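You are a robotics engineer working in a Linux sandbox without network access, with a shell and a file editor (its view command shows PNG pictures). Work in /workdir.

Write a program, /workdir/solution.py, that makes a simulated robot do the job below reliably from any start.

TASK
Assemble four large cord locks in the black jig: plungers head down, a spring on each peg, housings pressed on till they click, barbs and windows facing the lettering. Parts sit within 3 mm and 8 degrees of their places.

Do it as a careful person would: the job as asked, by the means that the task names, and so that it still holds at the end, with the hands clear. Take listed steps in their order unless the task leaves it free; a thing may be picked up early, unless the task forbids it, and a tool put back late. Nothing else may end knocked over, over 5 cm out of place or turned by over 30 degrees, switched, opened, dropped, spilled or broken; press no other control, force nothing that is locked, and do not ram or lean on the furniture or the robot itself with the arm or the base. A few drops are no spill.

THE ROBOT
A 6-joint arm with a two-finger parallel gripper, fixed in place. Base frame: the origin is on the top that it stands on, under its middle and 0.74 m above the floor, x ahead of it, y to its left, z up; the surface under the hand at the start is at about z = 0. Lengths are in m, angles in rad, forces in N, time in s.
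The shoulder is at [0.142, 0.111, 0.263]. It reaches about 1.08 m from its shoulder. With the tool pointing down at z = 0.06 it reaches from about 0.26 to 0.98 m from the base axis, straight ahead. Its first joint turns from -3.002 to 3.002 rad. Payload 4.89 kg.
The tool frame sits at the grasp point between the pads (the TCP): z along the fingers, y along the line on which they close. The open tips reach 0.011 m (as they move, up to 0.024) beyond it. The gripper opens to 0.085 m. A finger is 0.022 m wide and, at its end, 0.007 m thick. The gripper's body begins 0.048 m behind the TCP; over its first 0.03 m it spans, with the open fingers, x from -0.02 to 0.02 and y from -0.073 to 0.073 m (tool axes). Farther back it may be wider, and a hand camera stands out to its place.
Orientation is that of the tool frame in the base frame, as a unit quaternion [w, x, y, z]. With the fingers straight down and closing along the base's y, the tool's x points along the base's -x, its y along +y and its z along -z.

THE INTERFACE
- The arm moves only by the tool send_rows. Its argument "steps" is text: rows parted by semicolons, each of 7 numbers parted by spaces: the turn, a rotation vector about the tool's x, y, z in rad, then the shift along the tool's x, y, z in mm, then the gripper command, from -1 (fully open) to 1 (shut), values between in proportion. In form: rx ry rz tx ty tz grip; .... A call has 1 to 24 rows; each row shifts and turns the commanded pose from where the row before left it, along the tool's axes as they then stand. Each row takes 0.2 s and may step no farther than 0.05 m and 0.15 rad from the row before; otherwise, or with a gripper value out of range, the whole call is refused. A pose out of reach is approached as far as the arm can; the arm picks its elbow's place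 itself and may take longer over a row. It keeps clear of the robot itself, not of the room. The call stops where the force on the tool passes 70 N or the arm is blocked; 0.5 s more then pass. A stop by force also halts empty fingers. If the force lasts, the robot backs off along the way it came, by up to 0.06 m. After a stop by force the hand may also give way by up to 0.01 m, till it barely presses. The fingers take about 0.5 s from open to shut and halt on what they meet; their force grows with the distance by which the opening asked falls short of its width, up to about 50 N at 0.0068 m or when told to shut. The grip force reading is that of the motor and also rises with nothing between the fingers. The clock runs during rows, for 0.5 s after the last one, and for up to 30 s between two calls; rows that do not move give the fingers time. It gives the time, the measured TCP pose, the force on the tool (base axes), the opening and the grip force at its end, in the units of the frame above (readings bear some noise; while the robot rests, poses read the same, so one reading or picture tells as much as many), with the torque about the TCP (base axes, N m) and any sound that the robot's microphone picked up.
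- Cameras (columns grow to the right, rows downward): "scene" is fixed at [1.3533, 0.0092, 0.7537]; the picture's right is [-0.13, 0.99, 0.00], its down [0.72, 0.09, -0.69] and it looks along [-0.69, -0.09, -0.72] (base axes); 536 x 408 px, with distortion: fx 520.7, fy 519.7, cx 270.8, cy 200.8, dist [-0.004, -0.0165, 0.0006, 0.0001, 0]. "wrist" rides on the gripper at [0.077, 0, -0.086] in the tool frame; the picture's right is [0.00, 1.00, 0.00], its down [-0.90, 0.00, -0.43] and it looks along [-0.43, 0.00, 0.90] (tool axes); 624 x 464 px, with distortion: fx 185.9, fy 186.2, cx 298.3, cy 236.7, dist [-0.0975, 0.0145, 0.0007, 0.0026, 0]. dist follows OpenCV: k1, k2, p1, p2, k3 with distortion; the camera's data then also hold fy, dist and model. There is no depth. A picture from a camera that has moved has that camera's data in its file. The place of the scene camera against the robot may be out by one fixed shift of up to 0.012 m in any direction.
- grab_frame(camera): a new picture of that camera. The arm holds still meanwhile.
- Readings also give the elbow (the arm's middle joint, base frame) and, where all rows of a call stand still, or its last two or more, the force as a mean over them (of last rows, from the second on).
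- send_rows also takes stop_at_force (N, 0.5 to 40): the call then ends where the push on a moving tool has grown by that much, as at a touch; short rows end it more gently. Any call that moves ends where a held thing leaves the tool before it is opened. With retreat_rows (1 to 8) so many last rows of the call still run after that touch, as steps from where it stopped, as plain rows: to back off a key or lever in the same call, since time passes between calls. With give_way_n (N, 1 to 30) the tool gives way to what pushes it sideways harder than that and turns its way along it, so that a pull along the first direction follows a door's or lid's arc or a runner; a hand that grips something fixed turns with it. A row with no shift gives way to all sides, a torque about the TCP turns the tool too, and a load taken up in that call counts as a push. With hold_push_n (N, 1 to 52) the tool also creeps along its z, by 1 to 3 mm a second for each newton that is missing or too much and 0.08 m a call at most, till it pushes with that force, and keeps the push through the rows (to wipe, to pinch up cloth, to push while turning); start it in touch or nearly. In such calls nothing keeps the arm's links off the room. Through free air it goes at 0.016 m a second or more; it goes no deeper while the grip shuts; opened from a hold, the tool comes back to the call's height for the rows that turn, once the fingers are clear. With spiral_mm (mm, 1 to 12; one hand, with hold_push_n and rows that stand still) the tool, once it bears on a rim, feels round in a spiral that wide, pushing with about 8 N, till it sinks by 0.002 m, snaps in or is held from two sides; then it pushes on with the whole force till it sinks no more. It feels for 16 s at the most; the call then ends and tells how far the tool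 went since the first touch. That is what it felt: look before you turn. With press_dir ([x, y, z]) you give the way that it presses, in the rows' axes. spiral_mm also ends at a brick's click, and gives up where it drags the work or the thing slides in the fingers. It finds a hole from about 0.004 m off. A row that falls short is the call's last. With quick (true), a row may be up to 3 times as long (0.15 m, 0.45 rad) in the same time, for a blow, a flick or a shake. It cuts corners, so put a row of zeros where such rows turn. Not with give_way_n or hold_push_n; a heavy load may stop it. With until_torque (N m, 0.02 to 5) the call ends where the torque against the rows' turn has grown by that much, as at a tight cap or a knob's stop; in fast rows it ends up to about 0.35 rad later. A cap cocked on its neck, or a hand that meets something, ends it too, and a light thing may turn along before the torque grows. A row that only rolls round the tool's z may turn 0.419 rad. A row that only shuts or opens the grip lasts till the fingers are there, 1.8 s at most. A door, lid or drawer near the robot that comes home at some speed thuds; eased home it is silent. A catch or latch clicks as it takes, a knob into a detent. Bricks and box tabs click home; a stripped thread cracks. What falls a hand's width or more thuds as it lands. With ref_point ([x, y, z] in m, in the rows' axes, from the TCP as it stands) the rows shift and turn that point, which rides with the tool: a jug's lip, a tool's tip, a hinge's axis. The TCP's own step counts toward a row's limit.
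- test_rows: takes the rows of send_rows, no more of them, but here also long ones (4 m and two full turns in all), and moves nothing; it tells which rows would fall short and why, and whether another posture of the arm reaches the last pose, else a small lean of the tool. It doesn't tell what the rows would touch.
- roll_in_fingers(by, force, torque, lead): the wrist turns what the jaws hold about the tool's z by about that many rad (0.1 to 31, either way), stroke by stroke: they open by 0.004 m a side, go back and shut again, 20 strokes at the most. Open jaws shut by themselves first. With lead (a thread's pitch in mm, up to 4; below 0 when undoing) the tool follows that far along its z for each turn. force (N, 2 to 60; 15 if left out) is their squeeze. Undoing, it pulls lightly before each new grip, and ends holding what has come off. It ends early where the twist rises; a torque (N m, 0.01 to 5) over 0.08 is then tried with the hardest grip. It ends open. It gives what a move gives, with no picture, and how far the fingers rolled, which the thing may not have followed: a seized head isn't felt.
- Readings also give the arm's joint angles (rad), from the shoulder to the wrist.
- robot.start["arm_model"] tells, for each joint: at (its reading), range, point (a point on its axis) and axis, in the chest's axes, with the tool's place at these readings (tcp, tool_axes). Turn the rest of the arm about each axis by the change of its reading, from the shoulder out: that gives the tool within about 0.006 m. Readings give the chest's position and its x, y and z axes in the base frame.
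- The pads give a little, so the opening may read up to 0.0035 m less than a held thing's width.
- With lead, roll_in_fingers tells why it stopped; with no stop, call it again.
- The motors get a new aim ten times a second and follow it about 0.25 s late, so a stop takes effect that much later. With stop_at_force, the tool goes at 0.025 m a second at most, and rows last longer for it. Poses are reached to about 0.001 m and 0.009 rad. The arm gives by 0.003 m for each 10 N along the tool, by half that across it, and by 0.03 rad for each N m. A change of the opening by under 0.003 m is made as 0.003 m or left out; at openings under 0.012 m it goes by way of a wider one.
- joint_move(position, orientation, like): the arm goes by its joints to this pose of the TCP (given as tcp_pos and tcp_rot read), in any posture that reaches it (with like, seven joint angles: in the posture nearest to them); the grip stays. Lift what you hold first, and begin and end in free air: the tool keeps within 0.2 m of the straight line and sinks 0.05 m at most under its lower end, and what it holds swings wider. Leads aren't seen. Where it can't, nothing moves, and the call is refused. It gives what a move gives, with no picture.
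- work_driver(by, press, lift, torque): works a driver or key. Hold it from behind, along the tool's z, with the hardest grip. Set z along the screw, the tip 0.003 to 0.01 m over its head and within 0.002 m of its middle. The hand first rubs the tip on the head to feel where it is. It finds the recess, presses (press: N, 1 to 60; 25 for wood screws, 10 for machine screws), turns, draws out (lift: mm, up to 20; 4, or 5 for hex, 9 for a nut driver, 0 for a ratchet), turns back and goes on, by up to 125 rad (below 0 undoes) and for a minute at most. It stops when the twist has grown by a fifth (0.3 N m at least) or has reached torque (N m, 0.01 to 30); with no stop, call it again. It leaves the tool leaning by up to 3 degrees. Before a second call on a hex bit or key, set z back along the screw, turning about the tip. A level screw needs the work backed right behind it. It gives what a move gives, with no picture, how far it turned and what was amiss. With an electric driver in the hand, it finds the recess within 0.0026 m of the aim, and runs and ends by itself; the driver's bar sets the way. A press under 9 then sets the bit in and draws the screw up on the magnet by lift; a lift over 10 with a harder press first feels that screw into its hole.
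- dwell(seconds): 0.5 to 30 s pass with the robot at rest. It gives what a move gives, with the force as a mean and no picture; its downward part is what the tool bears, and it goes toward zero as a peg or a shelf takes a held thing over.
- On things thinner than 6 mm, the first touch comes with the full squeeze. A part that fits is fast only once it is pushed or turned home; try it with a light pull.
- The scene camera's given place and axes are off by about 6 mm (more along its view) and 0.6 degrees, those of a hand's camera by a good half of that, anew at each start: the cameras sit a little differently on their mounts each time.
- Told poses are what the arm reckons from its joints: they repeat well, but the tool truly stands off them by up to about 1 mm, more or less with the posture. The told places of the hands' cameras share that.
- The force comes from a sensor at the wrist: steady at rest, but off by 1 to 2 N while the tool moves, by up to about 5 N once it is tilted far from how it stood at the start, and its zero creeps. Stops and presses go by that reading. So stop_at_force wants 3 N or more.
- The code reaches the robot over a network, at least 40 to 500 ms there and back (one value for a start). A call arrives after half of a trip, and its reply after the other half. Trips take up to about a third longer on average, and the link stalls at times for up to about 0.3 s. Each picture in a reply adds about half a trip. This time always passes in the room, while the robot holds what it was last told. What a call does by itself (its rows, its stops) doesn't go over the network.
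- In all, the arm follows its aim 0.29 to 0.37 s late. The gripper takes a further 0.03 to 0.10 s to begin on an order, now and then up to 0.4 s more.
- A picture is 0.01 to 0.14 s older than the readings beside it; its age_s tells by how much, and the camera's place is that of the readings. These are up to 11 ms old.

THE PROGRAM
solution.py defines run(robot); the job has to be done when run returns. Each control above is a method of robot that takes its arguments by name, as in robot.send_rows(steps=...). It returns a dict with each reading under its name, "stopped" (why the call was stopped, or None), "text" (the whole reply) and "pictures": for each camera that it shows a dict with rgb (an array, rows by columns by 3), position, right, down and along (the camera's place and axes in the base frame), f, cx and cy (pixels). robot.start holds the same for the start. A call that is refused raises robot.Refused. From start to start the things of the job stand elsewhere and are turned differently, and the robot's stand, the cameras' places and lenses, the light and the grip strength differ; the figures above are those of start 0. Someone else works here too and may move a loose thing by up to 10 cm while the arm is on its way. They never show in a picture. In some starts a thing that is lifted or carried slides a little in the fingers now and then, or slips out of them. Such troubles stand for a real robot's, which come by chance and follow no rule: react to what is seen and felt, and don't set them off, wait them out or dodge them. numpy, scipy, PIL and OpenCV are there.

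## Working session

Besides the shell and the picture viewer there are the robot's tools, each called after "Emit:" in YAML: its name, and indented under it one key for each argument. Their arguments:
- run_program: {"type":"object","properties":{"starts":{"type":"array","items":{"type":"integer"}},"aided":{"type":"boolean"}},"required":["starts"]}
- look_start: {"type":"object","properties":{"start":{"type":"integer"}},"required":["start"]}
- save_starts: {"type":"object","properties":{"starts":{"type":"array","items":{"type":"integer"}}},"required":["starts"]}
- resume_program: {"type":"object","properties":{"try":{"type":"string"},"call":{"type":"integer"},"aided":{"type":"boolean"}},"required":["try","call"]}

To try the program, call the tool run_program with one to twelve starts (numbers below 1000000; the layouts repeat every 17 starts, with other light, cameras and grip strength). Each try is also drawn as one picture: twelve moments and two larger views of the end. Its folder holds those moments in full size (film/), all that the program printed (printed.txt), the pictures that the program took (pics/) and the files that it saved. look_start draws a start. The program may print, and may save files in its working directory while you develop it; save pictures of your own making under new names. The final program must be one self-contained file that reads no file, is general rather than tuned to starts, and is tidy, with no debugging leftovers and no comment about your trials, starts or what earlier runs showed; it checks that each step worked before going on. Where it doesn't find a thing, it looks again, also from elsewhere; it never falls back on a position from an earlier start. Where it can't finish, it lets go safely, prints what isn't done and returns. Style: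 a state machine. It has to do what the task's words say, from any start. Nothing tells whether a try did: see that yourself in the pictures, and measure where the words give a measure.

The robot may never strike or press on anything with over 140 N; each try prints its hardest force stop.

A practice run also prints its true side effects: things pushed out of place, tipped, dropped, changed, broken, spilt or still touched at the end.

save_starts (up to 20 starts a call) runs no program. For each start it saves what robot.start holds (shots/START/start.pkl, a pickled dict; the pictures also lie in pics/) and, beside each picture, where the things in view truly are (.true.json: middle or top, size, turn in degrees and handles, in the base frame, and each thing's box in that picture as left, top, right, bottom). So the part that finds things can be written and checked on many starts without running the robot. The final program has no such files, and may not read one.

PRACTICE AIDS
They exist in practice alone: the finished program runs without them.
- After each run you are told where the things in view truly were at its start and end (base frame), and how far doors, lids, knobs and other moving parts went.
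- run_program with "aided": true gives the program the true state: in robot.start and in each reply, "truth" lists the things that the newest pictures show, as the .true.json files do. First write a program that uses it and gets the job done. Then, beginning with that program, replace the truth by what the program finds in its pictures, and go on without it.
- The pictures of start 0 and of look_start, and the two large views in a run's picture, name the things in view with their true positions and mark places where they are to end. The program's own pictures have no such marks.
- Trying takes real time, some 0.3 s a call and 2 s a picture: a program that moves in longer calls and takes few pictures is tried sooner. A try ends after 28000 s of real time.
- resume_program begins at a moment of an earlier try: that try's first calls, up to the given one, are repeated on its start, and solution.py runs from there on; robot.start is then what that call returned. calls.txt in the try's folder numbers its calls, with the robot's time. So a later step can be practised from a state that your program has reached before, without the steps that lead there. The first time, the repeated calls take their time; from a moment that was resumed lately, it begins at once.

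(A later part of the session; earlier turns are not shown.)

```bash
cd /workdir; ls; wc -l src/*.py; cat mk.sh; ls runs | tail -8
```

```text
dev
mk.sh
pics
runs
shots
solution.py
src
start0
   123 src/a_geometry.py
   214 src/b_arm.py
   216 src/c_view.py
   372 src/d_shapes.py
   119 src/e_fit.py
   255 src/f_scene.py
   112 src/f_springs.py
   371 src/g_plan.py
   270 src/h_look.py
   184 src/i_hands.py
   288 src/j_job.py
  2524 total
#!/bin/bash
cd /workdir; if [ "$1" = final ]; then cat src/*.py > solution.py; else cat src/*.py dev/rec.py dev/log.py $1 > solution.py; fi; python -c "import solution" && wc -l solution.py
067_start151
067_start152
067_start153
067_start154
067_start155
067_start156
068_start152
x152
```

```bash
cd /workdir; cat src/j_job.py
```

```text
# ---------------------------------------------------------------- the job

class State(Enum):
    FIND_JIG = auto()
    CALIBRATE = auto()
    SURVEY = auto()
    CHOOSE = auto()
    CLEAR = auto()
    INSPECT = auto()
    MOVE = auto()
    DRAG = auto()
    WIDEN = auto()
    FIT = auto()
    CHECK = auto()
    TAKE_OFF = auto()
    PRESS = auto()
    STRAIGHTEN = auto()
    REVIEW = auto()
    RECOVER = auto()
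    FINISH = auto()


class Job:
    """The state machine. Each state has a method of its name that does its step and gives the next state."""
    MOST_STEPS, MOST_SETBACKS, MOST_VAIN_SURVEYS, MOST_SQUEEZES, MOST_DRAGS = 360, 30, 4, 4, 10

    def __init__(self, robot):
        self.worker = Worker(robot)
        self.arm, self.bench = self.worker.arm, self.worker.bench
        self.troubles = (Setback, robot.Refused, ValueError, cv2.error)  # the last two: pictures that give no answer
        self.calibrated = self.review_due = False
        self.lock = self.part = self.plan = None
        self.visits, self.drawn_racks = [], []
        self.setbacks = self.vain_surveys = self.moves = self.drags = 0

    def run(self):
        state = State.FIND_JIG
        for _ in range(self.MOST_STEPS):
            if state is State.FINISH:
                break
            try:
                state = getattr(self, state.name.lower())()
            except self.troubles as trouble:
                print(f"{state.name.lower()}: {trouble}")
                self.setbacks += 1
                state = State.RECOVER if self.setbacks <= self.MOST_SETBACKS else State.FINISH
        self.finish()

    def find_jig(self):
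        if self.worker.seek_jig():
            return State.CALIBRATE
        print("The jig was not found.")
        return State.FINISH

    def calibrate(self):
        """Maps the table, and measures the jig together with the camera's place on the hand."""
        worker, jig = self.worker, self.bench.jig
        views = worker.overview(wide=False)
        worker.map_obstacles(views)
        close = worker.jig_views()
        worker.calibrate_on(views + close, (10, 8, 6, 4, 3, 2, 1.5))
        for _ in range(2):
            worker.map_table(views)
            worker.calibrate_on(views + close, (3, 2, 1.5, 1, 1))
        worker.note_fixtures(views)
        jig.pose = jig.pose @ shift(slot_offset(jig, close))
        if lettering_contrast(jig, close) < 0:
            jig.pose = jig.pose @ turn(EZ * np.pi)
        self.calibrated = True
        return State.CHOOSE

    def survey(self):
        """Maps the table anew, with close views of doubtful locks. After vain surveys it looks harder."""
        worker = self.worker
        views = worker.overview(wide=self.vain_surveys not in (0, 2))
        views += worker.lock_views([lock for lock in self.bench.locks if lock.doubtful or self.vain_surveys > 1])
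        if self.vain_surveys > 2:
            worker.fixtures *= apart(worker.table_plan(2 * MM).points, self.bench.jig.place) > 0.2
        if self.vain_surveys > 3:
            worker.fixed_bulk = False
        worker.thorough = self.vain_surveys > 1
        worker.map_table(views)
        return State.CHOOSE

    def promise(self, part):
        """A find counts for less the more often it was looked at, and if it lies far from the jig."""
        visits = sum(apart(part.place, place) < 0.015 for place in self.visits)
        return part.merit - 0.15 * visits - max(0.0, apart(part.place, self.bench.jig.place) - 0.3)

    def choose(self):
        """Doubts are settled first. Then come all plungers, then all springs, then all housings."""
        bench = self.bench
        locks = [lock for lock in bench.locks if not lock.done and not lock.given_up]
        if self.review_due:
            return State.REVIEW
        if not locks:
            return State.FINISH
        lock = self.lock = min(locks, key=lambda lock: (not lock.doubtful, bool(lock.lacking), len(lock.parts)))
        if lock.clicked:
            return State.CHECK
        parts = sorted((part for part in bench.loose if not part.passed_over), key=self.promise, reverse=True)
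        in_the_way = [part for part in parts if self.promise(part) > 0.1 and bench.lies_on(lock, part)]
        if in_the_way:
            self.part, lock.doubtful = in_the_way[0], True
            return State.CLEAR
        if lock.doubtful:
            return State.CHECK
        if not lock.lacking:
            return State.PRESS
        shape = lock.lacking[0]
        wanted = ([part for part in parts if part.shape is shape]
                  + [part for part in parts if SPRING not in (shape, part.shape) and part.merit < SURE])
        if wanted:
            self.part = wanted[0]
            return State.INSPECT
        self.vain_surveys += 1
        if self.vain_surveys <= self.MOST_VAIN_SURVEYS:
            return self.vain_surveys > 1 and self.plan_widening(bench.jig) or State.SURVEY
        print(f"No further {shape.name} was found that could be taken.")
        lock.given_up = True
        return State.CHOOSE

    def look_at_part(self):
        """Looks closely at the chosen part. What stays unclear there is passed over till the next survey."""
        expected = self.part
        self.visits.append(expected.place)
        self.part = self.worker.inspect(expected)
        if self.part is None and expected.merit > SURE:
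            raise Setback(f"the {expected.shape.name} is not where it was seen")
        for part in self.bench.loose:
            if part.merit < SURE and apart(part.place, expected.place) < SAME_PLACE:
                part.passed_over = True
        return self.part

    def plan_removal(self, may_drag):
        """Plans to carry the chosen part to a free spot, or else to drag it. Gives the state for that, or None."""
        self.plan = self.bench.plan_move(self.part)
        if self.plan:
            return State.MOVE
        self.plan = may_drag and self.drags < self.MOST_DRAGS and self.bench.plan_drag(self.part)
        return State.DRAG if self.plan else None

    def plan_widening(self, thing):
        """Plans to draw aside a rack that stands too close to a thing, each rack only once. Gives the state, or None."""
        for rack in self.bench.racks:
            plan = rack.shape not in self.drawn_racks and self.bench.plan_widening(rack, thing.points())
            if plan:
                self.part, self.plan = rack, plan
                return State.WIDEN
        return None

    def clear(self):
        """Plans to remove a part that is in the way. What proves to be nothing no longer bars the lock."""
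        bench, part = self.bench, self.look_at_part()
        removal = part and self.plan_removal(may_drag=bench.lies_on(self.lock, part))
        if removal:
            for other in bench.loose:
                other.passed_over = False
            return removal
        if part:
            part.passed_over = True
        else:
            bench.loose = [other for other in bench.loose if other.merit > LIKELY or not bench.lies_on(self.lock, other)]
        return State.CHOOSE

    def inspect(self):
        """Looks closely at the chosen part, and plans how to handle it."""
        bench, part = self.bench, self.look_at_part()
        if part is None or part.shape is not self.lock.lacking[0]:
            return State.CHOOSE
        self.plan = bench.plan_fitting(part, bench.seat(self.lock, part.shape))
        if self.plan:
            return State.FIT
        remedy = self.plan_removal(may_drag=self.vain_surveys > 0) or self.vain_surveys > 0 and self.plan_widening(part)
        if remedy:
            return remedy
        part.passed_over = True
        neighbours = [other for other in bench.loose
                      if apart(other.place, part.place) < 0.06 and not other.passed_over and not bench.on_pin(other)]
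        self.part = min(neighbours, key=lambda other: apart(other.place, part.place), default=None)
        return State.CLEAR if self.part else State.CHOOSE

    def move(self):
        """Sets the part down on a free spot, upright if that can be."""
        grasp, target = self.plan
        self.worker.pick(self.part, grasp)
        self.worker.set_down(target)
        self.moves += 1
        if self.moves % 5 == 0:
            raise Setback("moving parts about does not help")
        wanted = not self.lock.doubtful and self.part.shape in self.lock.lacking[:1]
        return State.INSPECT if wanted else State.CHOOSE

    def drag(self):
        """Draws a part out of a place where the fingers cannot get round it."""
        self.drags += 1
        self.worker.drag(self.part, *self.plan)
        return State.CHOOSE

    def widen(self):
        """Draws a rack a little aside, to open a gap that is too narrow to see or reach into."""
        self.worker.drag(self.part, *self.plan)
        self.drawn_racks.append(self.part.shape)
        return State.SURVEY

    def fit(self):
        """Puts the part on the lock. Once it has been over its seat it may be there, whatever goes wrong."""
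        (grasp, target), lock = self.plan, self.lock
        self.moves = 0
        self.worker.pick(self.part, grasp)
        snaps = self.arm.snaps
        try:
            self.worker.seat(target)
        finally:
            if apart((self.arm.pose @ grasp.held)[:3, 3], target[:3, 3]) < 0.03:
                lock.parts.append(Thing(self.part.shape, target))
                lock.doubtful = True
                lock.clicked = self.part.shape is HOUSING and self.arm.snaps > snaps
        self.vain_surveys = 0
        return State.CHOOSE

    def check(self):
        """Makes sure that the parts of the lock sit in their places, the right way round."""
        lock = self.lock
        for part in lock.showing:
            seat = self.bench.seat(lock, part.shape)
            if not self.worker.sits_well(part, seat):
                leans = part.shape is HOUSING and part.seen_within(seat, 5 * MM, 1.4 * SLOT_PLAY)
                return State.STRAIGHTEN if lock.clicked or leans and not lock.squeezes else State.TAKE_OFF
        lock.doubtful = False
        return State.TAKE_OFF if lock.vain_presses == 2 and not lock.clicked else State.CHOOSE

    def take_off(self):
        """Plans to take the top part off the lock again; if it was not seen there, it has to be sought."""
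        bench, part = self.bench, self.lock.parts.pop()
        self.lock.doubtful, self.lock.vain_presses = True, 0
        part.ground = bench.ground_under(part)
        self.part, self.plan = part, part.agreement > 0.4 and bench.plan_move(part)
        if not self.plan:
            raise Setback(f"the {part.shape.name} does not sit as it should")
        bench.loose.append(part)
        return State.MOVE

    def press(self):
        """Presses the housing home."""
        lock = self.lock
        lock.clicked = self.worker.press(self.bench.seat(lock, HOUSING))
        lock.doubtful = True
        lock.vain_presses += not lock.clicked
        self.review_due = all(lock.clicked for lock in self.bench.locks)
        return State.CHOOSE

    def straighten(self):
        """Stands a lock upright that has tipped within the play of its slot."""
        lock = self.lock
        lock.squeezes += 1
        lock.given_up = lock.squeezes > self.MOST_SQUEEZES
        if not lock.given_up:
            self.worker.straighten(self.bench.seat(lock, HOUSING))
        return State.CHOOSE

    def review(self):
        """Has all locks checked once more, at the end and after a mishap, since something may have touched them."""
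        self.review_due = False
        for lock in self.bench.locks:
            lock.doubtful |= bool(lock.parts)
        return State.CHOOSE

    def recover(self):
        self.review_due = True
        self.worker.free_hand()
        return State.SURVEY if self.calibrated else State.FIND_JIG

    def finish(self):
        for step in (self.worker.free_hand, self.worker.let_go):
            try:
                step()
            except self.troubles as trouble:
                print(f"finish: {trouble}")
        for number, lock in enumerate(self.bench.locks, 1):
            if not lock.clicked:
                print(f"Not done: lock {number} lacks {', '.join(shape.name for shape in lock.lacking) or 'the click'}.")
            elif lock.doubtful:
                print(f"Not done: lock {number} was not seen to stand straight.")


def run(robot):
    Job(robot).run()
```

```bash
cd /workdir; cat src/h_look.py
```

```text
# ---------------------------------------------------------------- going about and looking

SAME_PLACE = 0.022


class Setback(Exception):
    """A step did not work as planned."""


class Scout:
    """Takes the hand across the table and keeps the bench up to date with what its camera shows."""

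    def __init__(self, robot):
        self.arm = Arm(robot)
        self.bench = Bench(self.arm.linkage)
        self.mount = Mount()
        self.area = np.eye(4)
        self.lowest = 0.13
        self.fixtures, self.fixed_bulk = 0.0, False
        self.thorough = False

    def way_to(self, goal, overhang=0.0):
        """Waypoints to the goal, by way of the jig if need be; None if there is no free way."""
        start, opening = self.arm.aim, max(self.arm.opening, round(self.arm.width, 3))
        middle = tool_pose(carry(self.area, (-0.08, 0, 0.2)), heading(self.area))
        for stations in ([start, goal], [start, middle, goal]):
            legs = [self.bench.route(*leg, opening, overhang) for leg in zip(stations, stations[1:])]
            if all(legs):
                return sum(legs, [])
        return None

    def travel(self, goal, overhang=0.0):
        stops = self.way_to(goal, overhang)
        if not stops:
            raise Setback("no free way")
        self.go(stops)
        if self.arm.fell_short:
            raise Setback("out of reach")

    def go(self, stops):
        """Runs through the waypoints. Where the arm bumps into something, that place is shunned from then on."""
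        if not self.arm.move(*stops, rest=2) and not self.arm.fell_short:
            if "left the tool" in self.arm.reading["stopped"]:
                raise Setback("the part has slipped from the fingers")
            self.bench.bumps.append(self.arm.pose[:3, 3])
            raise Setback("stopped on the way")

    def set_fingers(self, opening):
        """Opens or shuts the empty hand, high enough for the fingers to sweep clear of everything."""
        arm, cloud = self.arm, self.bench.cloud()
        if opening != arm.opening:
            low = raised(arm.aim, max(0.0, TRAVEL_HEIGHT - underside(arm.aim, min(opening, arm.opening))))
            clear = (pose for lift in (0.0, 0.03, 0.06, 0.1) for pose in [raised(low, lift)]
                     if all(self.bench.room(pose, width, cloud) > 8 * MM for width in np.linspace(arm.opening, opening, 4)))
            self.go([next(clear, low)])
            arm.set_opening(opening)

    def snap(self):
        return View(self.arm.picture(), self.mount, self.arm.width)

    def look(self, target, sight, yaw):
        """A list with the view of the target from the end of the sight vector; empty if the camera cannot get there."""
        tool = self.bench.viewpoint(target, target + sight, yaw, self.lowest)
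        self.set_fingers(FULL_OPENING)
        stops = tool is not None and self.way_to(tool)
        if not stops:
            return []
        self.go(stops)
        return [self.snap()]

    def look_in_area(self, target, sight, yaw):
        return self.look(carry(self.area, target), self.area[:3, :3] @ sight, heading(self.area) + yaw * DEG)

    def handy_yaw(self, pose):
        """That direction along a thing in which the wrist is least wound up."""
        yaws = heading(pose), heading(pose) + np.pi
        return min(yaws, key=lambda yaw: abs(self.arm.linkage.roll(tool_pose(pose[:3, 3], yaw))))

    def seek_jig(self):
        """Steps towards the likeliest place, looking anew with both cameras after each step. True once the jig is found."""
        arm, views, ruled_out = self.arm, [], []
        arm.move(raised(arm.aim, max(0.0, 0.32 - arm.aim[2, 3])))
        for _ in range(12):
            views.append(self.snap())
            guess = guess_jig([View(arm.picture("scene")), *views], ruled_out)
            way = (guess - arm.aim)[:3, 3] * (1, 1, 0)
            try:
                if np.linalg.norm(way) < 0.2 and len(views) > 1:
                    self.spot_jig(guess)
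                    return True
                self.travel(shift(*way * 0.17 / max(np.linalg.norm(way), 0.17)) @ arm.aim)
            except Setback:
                ruled_out.append(guess[:3, 3])
        return False

    def spot_jig(self, guess):
        """Looks down on a guess from high up, and finds the jig there and the leaflet behind it."""
        self.lowest, views = 0.29, []
        for _ in range(2):
            self.area = on_table(*guess[:2, 3], self.handy_yaw(guess))
            views += [view for x in (-0.06, 0.08) for view in self.look_in_area((x, 0, 0), (-0.1, 0, 0.40), 0)]
            plan = Plan(self.area, (-0.25, -0.2), (0.25, 0.2), 2 * MM)
            score, guess = find_bars(JIG, plan, views, np.arange(0, 180, 2) * DEG)[0]
            if score < 0.5:
                raise Setback("the jig is not there")
            if apart(guess[:3, 3], self.area[:3, 3]) < 0.05 and abs(guess[:3, 0] @ self.area[:3, 1]) < 0.25:
                break
        self.area = on_table(*guess[:2, 3], self.handy_yaw(guess))
        self.bench.jig = Thing(JIG, self.area)
        self.bench.walls = find_leaflet(Plan(self.area, (-0.5, -0.4), (0.5, 0.4), 3 * MM), views, guess[:3, 3])

    def overview(self, wide):
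        """Views that cover the table around the jig."""
        self.lowest, views = 0.125, []
        stations = (-0.38, -0.2, 0.0, 0.2, 0.38) if wide else (-0.29, -0.1, 0.09, 0.28)
        rows = (-0.27, -0.08, 0.08, 0.27) if wide else (-0.17, 0.0, 0.17)
        for index, x in enumerate(stations):
            for y in rows[::(-1) ** index]:
                if all(wall.distance(carry(self.area, (0, y, 0))) > 0.05 and wall.distance(carry(self.area, (0, y, 0.24))) > 0.13
                       for wall in self.bench.walls):
                    views += self.look_in_area((x, y, 0), (0, 0, 0.235), 0 if x < 0.15 else 150)
        return views

    def lock_views(self, locks):
        """Views of these locks, from high enough to clear what may lie on them."""
        self.lowest = 0.065
        return [view for lock in locks for view in self.views_around(self.bench.seat(lock, PLUNGER), PLUNGER.looks[0], 0.14)]

    def table_plan(self, pitch):
        return Plan(self.area, (-0.48, -0.39), (0.48, 0.39), pitch)

    def map_obstacles(self, views):
        """Finds the racks, the clutter and the free spots; from then on the hand may come low."""
        bench, plan = self.bench, self.table_plan(3 * MM)
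        bench.racks = find_racks(plan, views, bench.jig.boxes())
        bench.clutter, bare, bulky = find_clutter(plan, views, bench.blocks, bench.walls, self.fixed_bulk)
        bench.bulk_map = plan, (ndimage.distance_transform_edt(~bulky) * plan.pitch).astype(np.float32)
        spots = plan.points[::7, ::7][~plan.grown(~bare, 0.035)[::7, ::7]]
        spots = spots[bench.bulk_distance(spots) > 0.08]
        bench.spots = spots[[bench.linkage.spare_reach(tool_pose(spot + EZ * 0.1, 0)) > 0.05 for spot in spots]]
        self.lowest = 0.034

    def map_table(self, views):
        """Finds the obstacles and the loose parts; stray springs are sought only if some are missing."""
        bench = self.bench
        self.map_obstacles(views)
        bench.loose = [Thing(SPRING, pin, merit=0.9) for pin in bench.pins() if not pin_is_bare(pin[:3, 3], views)]
        self.note_parts(find_parts(self.table_plan(3 * MM), views, bench, self.thorough) + bench.fitted)
        if sum(part.shape is SPRING for part in bench.loose + bench.fitted) < len(SLOTS):
            self.note_parts(find_springs(self.table_plan(2 * MM), views, bench, 8, self.fixtures))

    def note_fixtures(self, views):
        """Remembers the bulky things in view, and what looks like a spring and is none, such as screws and writing."""
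        plan, distances = self.bench.bulk_map
        self.fixed_bulk = (distances == 0) & np.isfinite(mosaic(views, "light", plan.points, self.bench.walls)[0])
        self.fixtures = cv2.dilate(steel_map(self.table_plan(2 * MM), views, self.bench)[0], disc(2))

    def note_parts(self, parts):
        """Adds parts to the bench; what was taken for clutter at their places is explained by them."""
        bench = self.bench
        for part in parts:
            clear = cKDTree(part.points()[:, :2]).query(bench.clutter[:, :2], distance_upper_bound=0.02)[0] > 9 * MM
            bench.clutter = bench.clutter[clear | (bench.clutter[:, 2] > 0.0125)]
        bench.loose += [part for part in parts if part not in bench.fitted]

    def calibrate_on(self, views, reaches):
        """Fits the camera's place, together with the jig and the parts that rest level on the table."""
        bench = self.bench
        parts = [part for part in bench.loose if part.shape is not SPRING and part.merit > 0.62 and part.off_level() < 2.5 * MM]
        things = [[JIG, on_table(*bench.jig.place[:2], heading(bench.jig.pose)), spread_of(10, 0.2, 0.05, 5)]]
        things += [[part.shape, part.levelled(), spread_of(3, 0.2, 1, 5)] for part in parts]
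        calibrate(self.mount, things, views, reaches)
        for thing, (_, pose, _) in zip([bench.jig, *parts], things):
            thing.pose = pose
        bench.jig.pose = on_table(*bench.jig.place[:2], heading(bench.jig.pose))

    def jig_views(self):
        """Close views of the jig from all around."""
        stances = [((0.06, 0, 0.02), (0.03, 0, 0.12), 150),
                   ((0, 0, 0.02), (0, 0, 0.14), 90), ((0, 0, 0.012), (0, -0.09, 0.11), 90),
                   ((0.05, 0, 0.02), (-0.04, 0, 0.12), 0), ((-0.06, 0, 0.02), (-0.03, 0, 0.12), 0),
                   ((0, 0, 0.012), (0, 0.09, 0.11), -90), ((0, 0, 0.02), (0, 0, 0.14), -90)]
        return [view for stance in stances for view in self.look_in_area(*stance)]

    def views_around(self, pose, leans, distance=0.105):
        """Views of a place from directions that lean so many degrees along and across the thing there."""
        yaw = self.handy_yaw(pose)
        sights = [turn(EZ * yaw)[:3, :3] @ (np.tan(along * DEG), np.tan(across * DEG), 1) for along, across in leans]
        return [view for sight in sights for view in self.look(pose[:3, 3], sight * distance, yaw)]

    def rescan(self, centre, views, thorough):
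        """Finds the white parts at a place anew, and those beside it as far as they are plain to see."""
        bench = self.bench
        found = find_parts(Plan(on_table(*centre[:2], 0), (-0.075, -0.075), (0.075, 0.075), 2 * MM), views, bench, thorough)
        found = [part for part in found if apart(part.place, centre) < (0.055 if part.merit > SURE else SAME_PLACE)]
        bench.loose = [part for part in bench.loose if part.shape is SPRING
                       or apart(part.place, centre) > (SAME_PLACE if part.merit > LIKELY else 0.045)
                       and all(apart(part.place, other.place) > 0.012 for other in found)]
        self.note_parts(found)
        return found

    def inspect(self, part):
        """Looks closely where a part was seen. Gives what is there now, or None."""
        if part.shape is not SPRING:
            seen = self.inspect_white(part)
        else:
            self.bench.loose.remove(part)
            seen = self.inspect_pin(part) if self.bench.on_pin(part) else self.inspect_stray(part)
        if seen:
            seen.ground = self.bench.ground_under(seen)
            if seen.upright:
                seen.pose = on_table(*seen.place[:2], heading(seen.pose), seen.place[2])
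            elif seen.shape is not SPRING and seen.off_level() < 1.2 * MM:
                seen.pose = seen.levelled()
        return seen

    def inspect_white(self, part):
        """Adds views till the part is found and its sides are told apart."""
        views, seen = [], None
        for leans in part.shape.looks:
            views += self.views_around(part.pose, leans)
            seen = nearest(self.rescan(part.place, views, self.thorough or len(views) > 3), part.place, LIKELY)
            if seen:
                part = seen
                if read_marks(seen, views, self.bench.boxes()) > 1.2 or seen.shape is PLUNGER and not seen.upright:
                    break
        return seen

    def inspect_pin(self, spring):
        """Measures the rack again, and with it the pin that the spring stands on."""
        bench, rack = self.bench, self.bench.spring_rack
        views = self.views_around(spring.pose @ turn(EZ * np.pi / 2), SPRING.looks[0], distance=0.12)
        seen = fit_block(SPRING_RACK, rack.pose, views)
        if seen.agreement < 0.35 or apart(seen.place, rack.place) > 6 * MM:
            raise Setback("the spring rack is not where it was")
        moved = on_table(*seen.place[:2], heading(seen.pose)) @ inverse(rack.pose)
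        for thing in [spring, rack, *(part for part in bench.loose if part.shape is SPRING and bench.on_pin(part))]:
            thing.pose = moved @ thing.pose
        if pin_is_bare(spring.place, views):
            return None
        bench.loose.append(spring)
        return spring

    def inspect_stray(self, spring):
        views, plan = [], Plan(on_table(*spring.place[:2], 0), (-0.025, -0.025), (0.025, 0.025), 1 * MM)
        for leans in SPRING.looks:
            views += self.views_around(spring.pose @ turn(EZ * np.pi / 2), leans, distance=0.09)
            seen = nearest(find_springs(plan, views, self.bench, 3), spring.place, 0.42)
            if seen:
                self.align_with_block(seen)
                self.note_parts([seen])
                return seen
        return None

    def align_with_block(self, spring):
        """A spring that stands, or lies nearly along the block beside it, is best taken square to that block."""
        block = min(self.bench.blocks, key=lambda block: block.boxes()[0].distance(spring.place))
        along, across, _ = spring.pose[:3, 2] @ block.pose[:3, :3]
        if spring.upright:
            spring.pose = on_table(*spring.place[:2], heading(block.pose) + np.pi / 2, spring.place[2])
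        elif abs(along) > np.cos(8 * DEG):
            spring.pose = nudge(spring.pose, np.r_[0, 0, 0, -EZ * np.arctan(across / along)])


def nearest(parts, place, least_merit):
    """The well-seen part at or close to a place, if there is one."""
    parts = [part for part in parts if part.merit > least_merit and apart(part.place, place) < SAME_PLACE]
    return min(parts, key=lambda part: apart(part.place, place), default=None)
```

```bash
cd /workdir; cat src/i_hands.py src/f_springs.py
```

```text
# ---------------------------------------------------------------- handling the parts

OVERHANG = 0.016


class Worker(Scout):
    """Picks parts up, sets them down and fits them."""

    def __init__(self, robot):
        super().__init__(robot)
        self.load = None

    def check_load(self):
        part, grasp = self.load
        if not -2 * MM < self.arm.width - grasp.width < 1.6 * MM:
            raise Setback(f"the {part.shape.name} is not in the fingers as it should be")

    def still_there(self, part):
        view = self.snap()
        seen = fit_pose(part.shape, part.pose, [view], spread_of(3, 0.2, 1, 8), boxes=self.bench.boxes())
        return seen.agreement > 0.25 and np.linalg.norm(seen.place - part.place) < 2.5 * MM

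    def feel_ground(self, part, tool):
        """Lowers the fingers onto what the part rests on. Gives how much higher that is than thought."""
        arm = self.arm
        touched = arm.feel(raised(tool, part.ground - 2.5 * MM - underside(tool, arm.opening)), 3)
        excess = underside(arm.pose, arm.opening) - part.ground if touched else 0.0
        if excess > 1.8 * MM:
            raise Setback("the fingers do not reach the ground")
        return excess

    def pick(self, part, grasp):
        arm, tool = self.arm, grasp.tool(part.pose)
        hover = nudge(tool, np.r_[grasp.away * 0.035, 0, 0, 0])
        self.set_fingers(grasp.opening)
        self.travel(hover)
        if part.shape is not SPRING and not self.still_there(part):
            raise Setback(f"the {part.shape.name} has moved")
        self.bench.failed_picks.append(tool)
        if not arm.settle(hover) or arm.feel(tool, 4, stride=2 * MM) > 1.5 * MM:
            raise Setback("something is in the way of the fingers")
        if not part.upright and underside(tool, grasp.width) < part.ground + 2 * MM:
            tool = raised(tool, self.feel_ground(part, tool))
            if part.shape is not SPRING or slant(-tool[:3, 2]) < 10 * DEG:  # a spring would roll under a raised corner
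                arm.settle(tool)
        miss = gap(arm.pose, tool)[:3] @ tool[:3, :3]
        grasp.held = shift(miss[0], 0, miss[2]) @ grasp.held
        arm.set_opening(0.0)
        self.load = part, grasp
        self.check_load()
        self.bench.loose.remove(part)
        arm.stride = arm.LOADED_STRIDE
        arm.move(nudge(arm.aim, np.r_[grasp.away * 0.02, 0, 0, 0]))
        self.check_load()
        self.bench.failed_picks.pop()

    def carry_to(self, tool):
        self.travel(tool, OVERHANG)
        self.check_load()

    def release(self):
        arm, (_, grasp) = self.arm, self.load
        arm.set_opening(grasp.opening)
        self.load, arm.stride = None, arm.FREE_STRIDE
        arm.back_off(EZ, 0.04)

    def set_down(self, target, leeway=0.012):
        """Lowers the held part till it touches, and lets go if that is within the leeway above the table."""
        arm, (part, grasp) = self.arm, self.load
        tool = grasp.tool(target)
        self.bench.used_spots = np.r_[self.bench.used_spots, [target[:3, 3]]]
        self.carry_to(raised(tool, 0.035))
        left = arm.feel(raised(tool, 6 * MM), 3, stride=2 * MM)
        self.check_load()
        if left + 6 * MM > leeway:
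            self.bench.spots = self.bench.spots[apart(self.bench.spots, target[:3, 3]) > 0.08]
            raise Setback("the free spot is taken")
        if not left:
            arm.feel(raised(tool, -5 * MM), 3)
        self.check_load()
        self.release()
        part.pose, part.ground, part.merit, part.passed_over = target, 0.0, 0.8, False
        self.bench.loose.append(part)

    def drag(self, thing, tool, way):
        """Presses lightly on a thing's top with shut fingers, and draws it along."""
        arm = self.arm
        self.set_fingers(0.0)
        self.travel(raised(tool, 0.03))
        if not 0 < arm.feel(raised(tool, -4 * MM), 3, stride=1.5 * MM) < 9 * MM:
            raise Setback(f"the {thing.shape.name} is not felt where it was seen")
        arm.push(4, way)
        arm.back_off(EZ, 0.04)
        thing.pose, thing.merit = shift(*way) @ thing.pose, SURE

    def seat(self, target):
        """Lowers the held part into its place, feeling around for it where it stops short."""
        arm, (part, grasp) = self.arm, self.load
        shape, tool = part.shape, grasp.tool(target)
        self.carry_to(raised(tool, shape.entry + 8 * MM))
        for offset in shape.search:
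            goal = shift(*target[:3, :2] @ offset * MM) @ tool
            if not arm.settle(raised(goal, shape.entry)):
                raise Setback("stopped above the jig")
            left = arm.feel(raised(goal, -2 * MM), shape.seat_force, stride=1.25 * MM)
            self.check_load()
            if left - 2 * MM < shape.seat_play:
                self.release()
                return
        raise Setback(f"the {shape.name} does not go in")

    def sits_well(self, part, seat):
        """Whether a part is in its seat. A spring is felt for; the others are measured, and must face the lettering."""
        if part.shape is SPRING:
            part.agreement = float(abs(self.touch_top(part)) < 3 * MM)
            self.arm.back_off(EZ, 0.03)
            return part.agreement > 0
        views, boxes, foot = [], self.bench.jig.boxes(), shift(0, 0, SLOT_FLOOR - seat[2, 3])
        guesses = [seat @ foot @ turn(EX * lean) @ inverse(foot) for lean in (0, SLOT_PLAY, -SLOT_PLAY)]
        for leans in part.shape.looks:
            views += self.views_around(seat, leans)
            fits = [fit_pose(part.shape, guess, views, spread_of(2, 2, 8, 8), (4, 3, 2, 1.5, 1, 1), boxes) for guess in guesses]
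            seen = max(fits, key=lambda fit: fit.agreement)
            if read_marks(seen, views, boxes) > 1.2 and seen.agreement > 0.4:
                break
        part.pose, part.agreement = seen.pose, seen.agreement
        return part.seen_within(seat, 2.2 * MM, 6 * DEG)

    def touch_top(self, part):
        """Feels down on a part with shut fingers. Gives how much higher than its top they stop."""
        arm, top = self.arm, part.place[2] + part.shape.half[2]
        tool = tool_pose(np.r_[part.place[:2], top + tip_reach(0)], self.handy_yaw(self.bench.jig.pose))
        self.set_fingers(0.0)
        self.travel(raised(tool, 0.028))
        if not arm.feel(raised(tool, 0.012), 4, stride=4 * MM):
            arm.settle(raised(tool, 8 * MM))
            arm.feel(raised(tool, -4 * MM), 3)
        return underside(arm.pose, 0.0) - top

    def press(self, seat):
        """Presses on the housing in this seat, harder and harder, till it clicks."""
        arm, before = self.arm, self.arm.snaps
        if abs(self.touch_top(Thing(HOUSING, seat))) < 3 * MM:
            for force in (20, 32, 44, 52, 52):
                if arm.snaps == before:
                    arm.push(force)
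            arm.ease_off()
        arm.back_off(EZ, 0.04)
        return arm.snaps > before

    def straighten(self, seat):
        """Shuts the fingers on the housing in this seat, so that its lock stands upright, and opens them again."""
        arm, thickness = self.arm, 2 * HOUSING.half[1]
        tool = tool_pose(seat[:3, 3] + EZ * (tip_reach(thickness) - 4 * MM), self.handy_yaw(seat))
        self.set_fingers(thickness + 0.02)
        self.travel(raised(tool, 0.035))
        if not arm.settle(raised(tool, 0.024)) or arm.feel(tool, 4, stride=2 * MM) > 1.5 * MM:
            raise Setback("something is in the way of the fingers")
        for opening in (0.0, thickness + 0.02):
            arm.set_opening(opening)
        arm.back_off(EZ, 0.04)

    def free_hand(self):
        """Gets the hand clear and empty; what it still holds is set down on the table."""
        arm = self.arm
        if self.load and (self.load[0] in self.bench.loose or arm.width < 2 * MM):
            self.release()
        arm.back_off(EZ, max(0.005, TRAVEL_HEIGHT + OVERHANG - underside(arm.aim, arm.opening)))
        if self.load:
            part, grasp = self.load
            grasp.width, grasp.opening = arm.width, arm.width + 12 * MM
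            rest = min(part.shape.rests(), key=lambda rest: slant(-grasp.tool(rest)[:3, 2])
                       + (not stands_clear(grasp.tool(rest), grasp.width, -2 * MM)))
            target = self.bench.free_place(Thing(part.shape, arm.pose @ grasp.held), grasp, rest)
            self.set_down(part.pose if target is None else target, leeway=0.03)

    def let_go(self):
        """Lowers what the hand holds till it touches, opens, and draws back."""
        if self.load:
            self.arm.feel(raised(self.arm.aim, -underside(self.arm.aim, self.arm.opening)), 3, stride=2 * MM)
            self.release()
        self.arm.back_off(EZ, 0.08)


class SteelPatch:
    """What the views show of thin grey things around a point, each on a small screen across its line of sight."""

    def __init__(self, centre, views, boxes):
        self.centre, self.screens = centre, []
        views = sorted((view for view in views if np.isfinite(view.look_up("steel", centre[None], boxes)[0])),
                       key=lambda view: np.linalg.norm(view.eye - centre))
        for view in views[:4]:
            sight = unit(centre - view.eye)
            across = unit(np.cross(sight, EX))
            axes = np.array([across, np.cross(sight, across)])
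            pixel = np.linalg.norm(centre - view.eye) / view.focal[0]
            window = lattice((-0.024,) * 2, (0.024,) * 2, max(0.7 * pixel, 0.6 * MM)).reshape(-1, 2)
            steel = view.look_up("steel", centre + window @ axes)
            known = np.isfinite(steel)
            self.screens.append((view.eye, axes, window[known], steel[known], pixel + 0.3 * MM))

    def compare(self, place, axis):
        """For each screen: what it shows, what such a spring would cover, and the distance from its axis."""
        radius, _, half_length = SPRING.half
        for eye, axes, window, steel, blur in self.screens:
            rays = place + np.outer((-1, 1), half_length * axis) - eye
            a, b = rays @ axes.T * np.linalg.norm(self.centre - eye) / (rays @ unit(self.centre - eye))[:, None]
            reach = max(np.linalg.norm(b - a) / 2 - radius * (1 - abs(axis @ unit(place - eye))), 0.0)
            offset, along = window - (a + b) / 2, unit(b - a)
            distance = np.linalg.norm(offset - np.clip(offset @ along, -reach, reach)[:, None] * along, axis=1)
            yield steel, ramp(radius - distance, -blur, blur), distance

    def merit(self, place, axis):
        shares = [np.minimum(steel, cover)[distance < 8 * MM].sum() / (np.maximum(steel, cover)[distance < 8 * MM].sum() + 1)
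                  for steel, cover, distance in self.compare(place, axis)]
        return (np.mean(shares) + min(shares)) / 2

    def refine(self, place, axis, free):
        """Moves the spring onto the pictures; of its three shifts and three turns, only the free ones change."""
        def placed(values):
            step = np.zeros(6)
            step[free] = values - 10
            return place + step[:3] * MM, turn(step[3:] * 0.1)[:3, :3] @ axis

        def residuals(values):
            return np.concatenate([cover - steel for steel, cover, _ in self.compare(*placed(values))])

        return placed(least_squares(residuals, np.full(len(free), 10.0), method="lm", diff_step=0.005, max_nfev=70).x)

    def level_fit(self, guesses, height, floors):
        """The best of the guesses, refined, and set on a floor if it is near one."""
        place, axis = max(guesses, key=lambda guess: self.merit(*guess))
        turns = [] if axis[2] else [5]
        place, axis = self.refine(place, axis, [0, 1, 2] + turns)
        level = min(np.add(floors, height), key=lambda level: abs(level - place[2]))
        return self.refine(np.r_[place[:2], level], axis, [0, 1] + turns) if abs(level - place[2]) < 3 * MM else (place, axis)

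    def best_spring(self, floors):
        """The spring that explains the patch best: standing, lying or, if that is clearly better, leaning."""
        standing = [(self.centre - EZ * drop * MM, EZ) for drop in (0, 3, 6, 9)]
        lying = [(self.centre + axis * slide * MM, axis) for yaw in np.arange(0, 180, 15) * DEG
                 for axis in [turn(EZ * yaw)[:3, 0]] for slide in (-5, 0, 5)]
        fits = [self.level_fit(standing, SPRING.half[2], floors), self.level_fit(lying, SPRING.half[0], floors)]
        rated = [(self.merit(*fit), *fit) for fit in fits]
        for place, axis in [self.refine(*fit, list(range(6))) for fit in fits]:
            if 0.1 < abs(axis[2]) < 0.96:
                rated.append((self.merit(place, axis) - 0.06, place, axis * np.sign(axis[2])))
        merit, place, axis = max(rated, key=lambda entry: entry[0])
        return Thing(SPRING, on_table(*place[:2], np.arctan2(axis[1], axis[0]), place[2]) @ turn(EY * slant(axis)), merit=merit)


def steel_map(plan, views, bench):
    """For each cell, how much the views agree on something thin and grey above it, and at what height."""
    known = bench.fitted + [part for part in bench.loose if (bench.on_pin(part) if part.shape is SPRING else part.merit > LIKELY)]
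    for view in views:
        view.mark_steel([box for part in known for box in part.boxes()])
    floor, boxes = bench.floor(plan), bench.boxes()
    heights = np.array([floor + height for height in np.array([2, 8, 15]) * MM])
    levels = []
    for height in heights:
        least, mean = np.nan_to_num(mosaic(views, "steel", plan.at(height[..., None]), boxes))
        levels.append(cv2.GaussianBlur(least * 0.7 + mean * 0.3, (0, 0), 1.3 * MM / plan.pitch))
    steel = np.max(levels, 0) * bench.open_table(plan, 0.0)
    return steel, np.take_along_axis(heights, np.argmax(levels, 0)[None], 0)[0]


def find_springs(plan, views, bench, count, fixtures=0.0):
    """The likeliest springs that are off their pins, at most so many. Fixtures is a steel map of what to overlook."""
    steel, heights = steel_map(plan, views, bench)
    steel -= fixtures
    found = []
    for _ in range(count):
        cell = np.unravel_index(steel.argmax(), steel.shape)
        if steel[cell] < 0.25:
            break
        steel[apart(plan.points, plan.points[cell]) < 11 * MM] = 0
        patch = SteelPatch(plan.points[cell] + EZ * heights[cell], views, bench.boxes())
        if len(patch.screens) > 1:
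            found.append(patch.best_spring(bench.floors_near(patch.centre, 6 * MM)))
    found.sort(key=lambda spring: -spring.merit)
    return [spring for index, spring in enumerate(found) if spring.merit > 0.25 and -2 * MM < spring.place[2] < 0.05
            and not bench.on_pin(spring) and all(apart(spring.place, other.place) > 8 * MM for other in found[:index])]


def pin_is_bare(place, views):
    """Whether the views lack the pale column that a spring at this place would raise above its pin."""
    contrasts = []
    for view in views:
        sight = place - view.eye
        if unit(sight)[2] > -0.95 and np.linalg.norm(sight) < 0.36:
            across = np.outer((-5.5, -1, 0, 1, 5.5), unit(np.cross(sight, EZ)))
            white = view.look_up("white", place + (np.linspace(4.5, 8, 5)[:, None, None] * EZ + across) * MM).mean(0)
            contrasts += [white[1:4].mean() - white[[0, 4]].max()] if np.isfinite(white).all() else []
    return bool(contrasts) and np.median(contrasts) < 0.3
```

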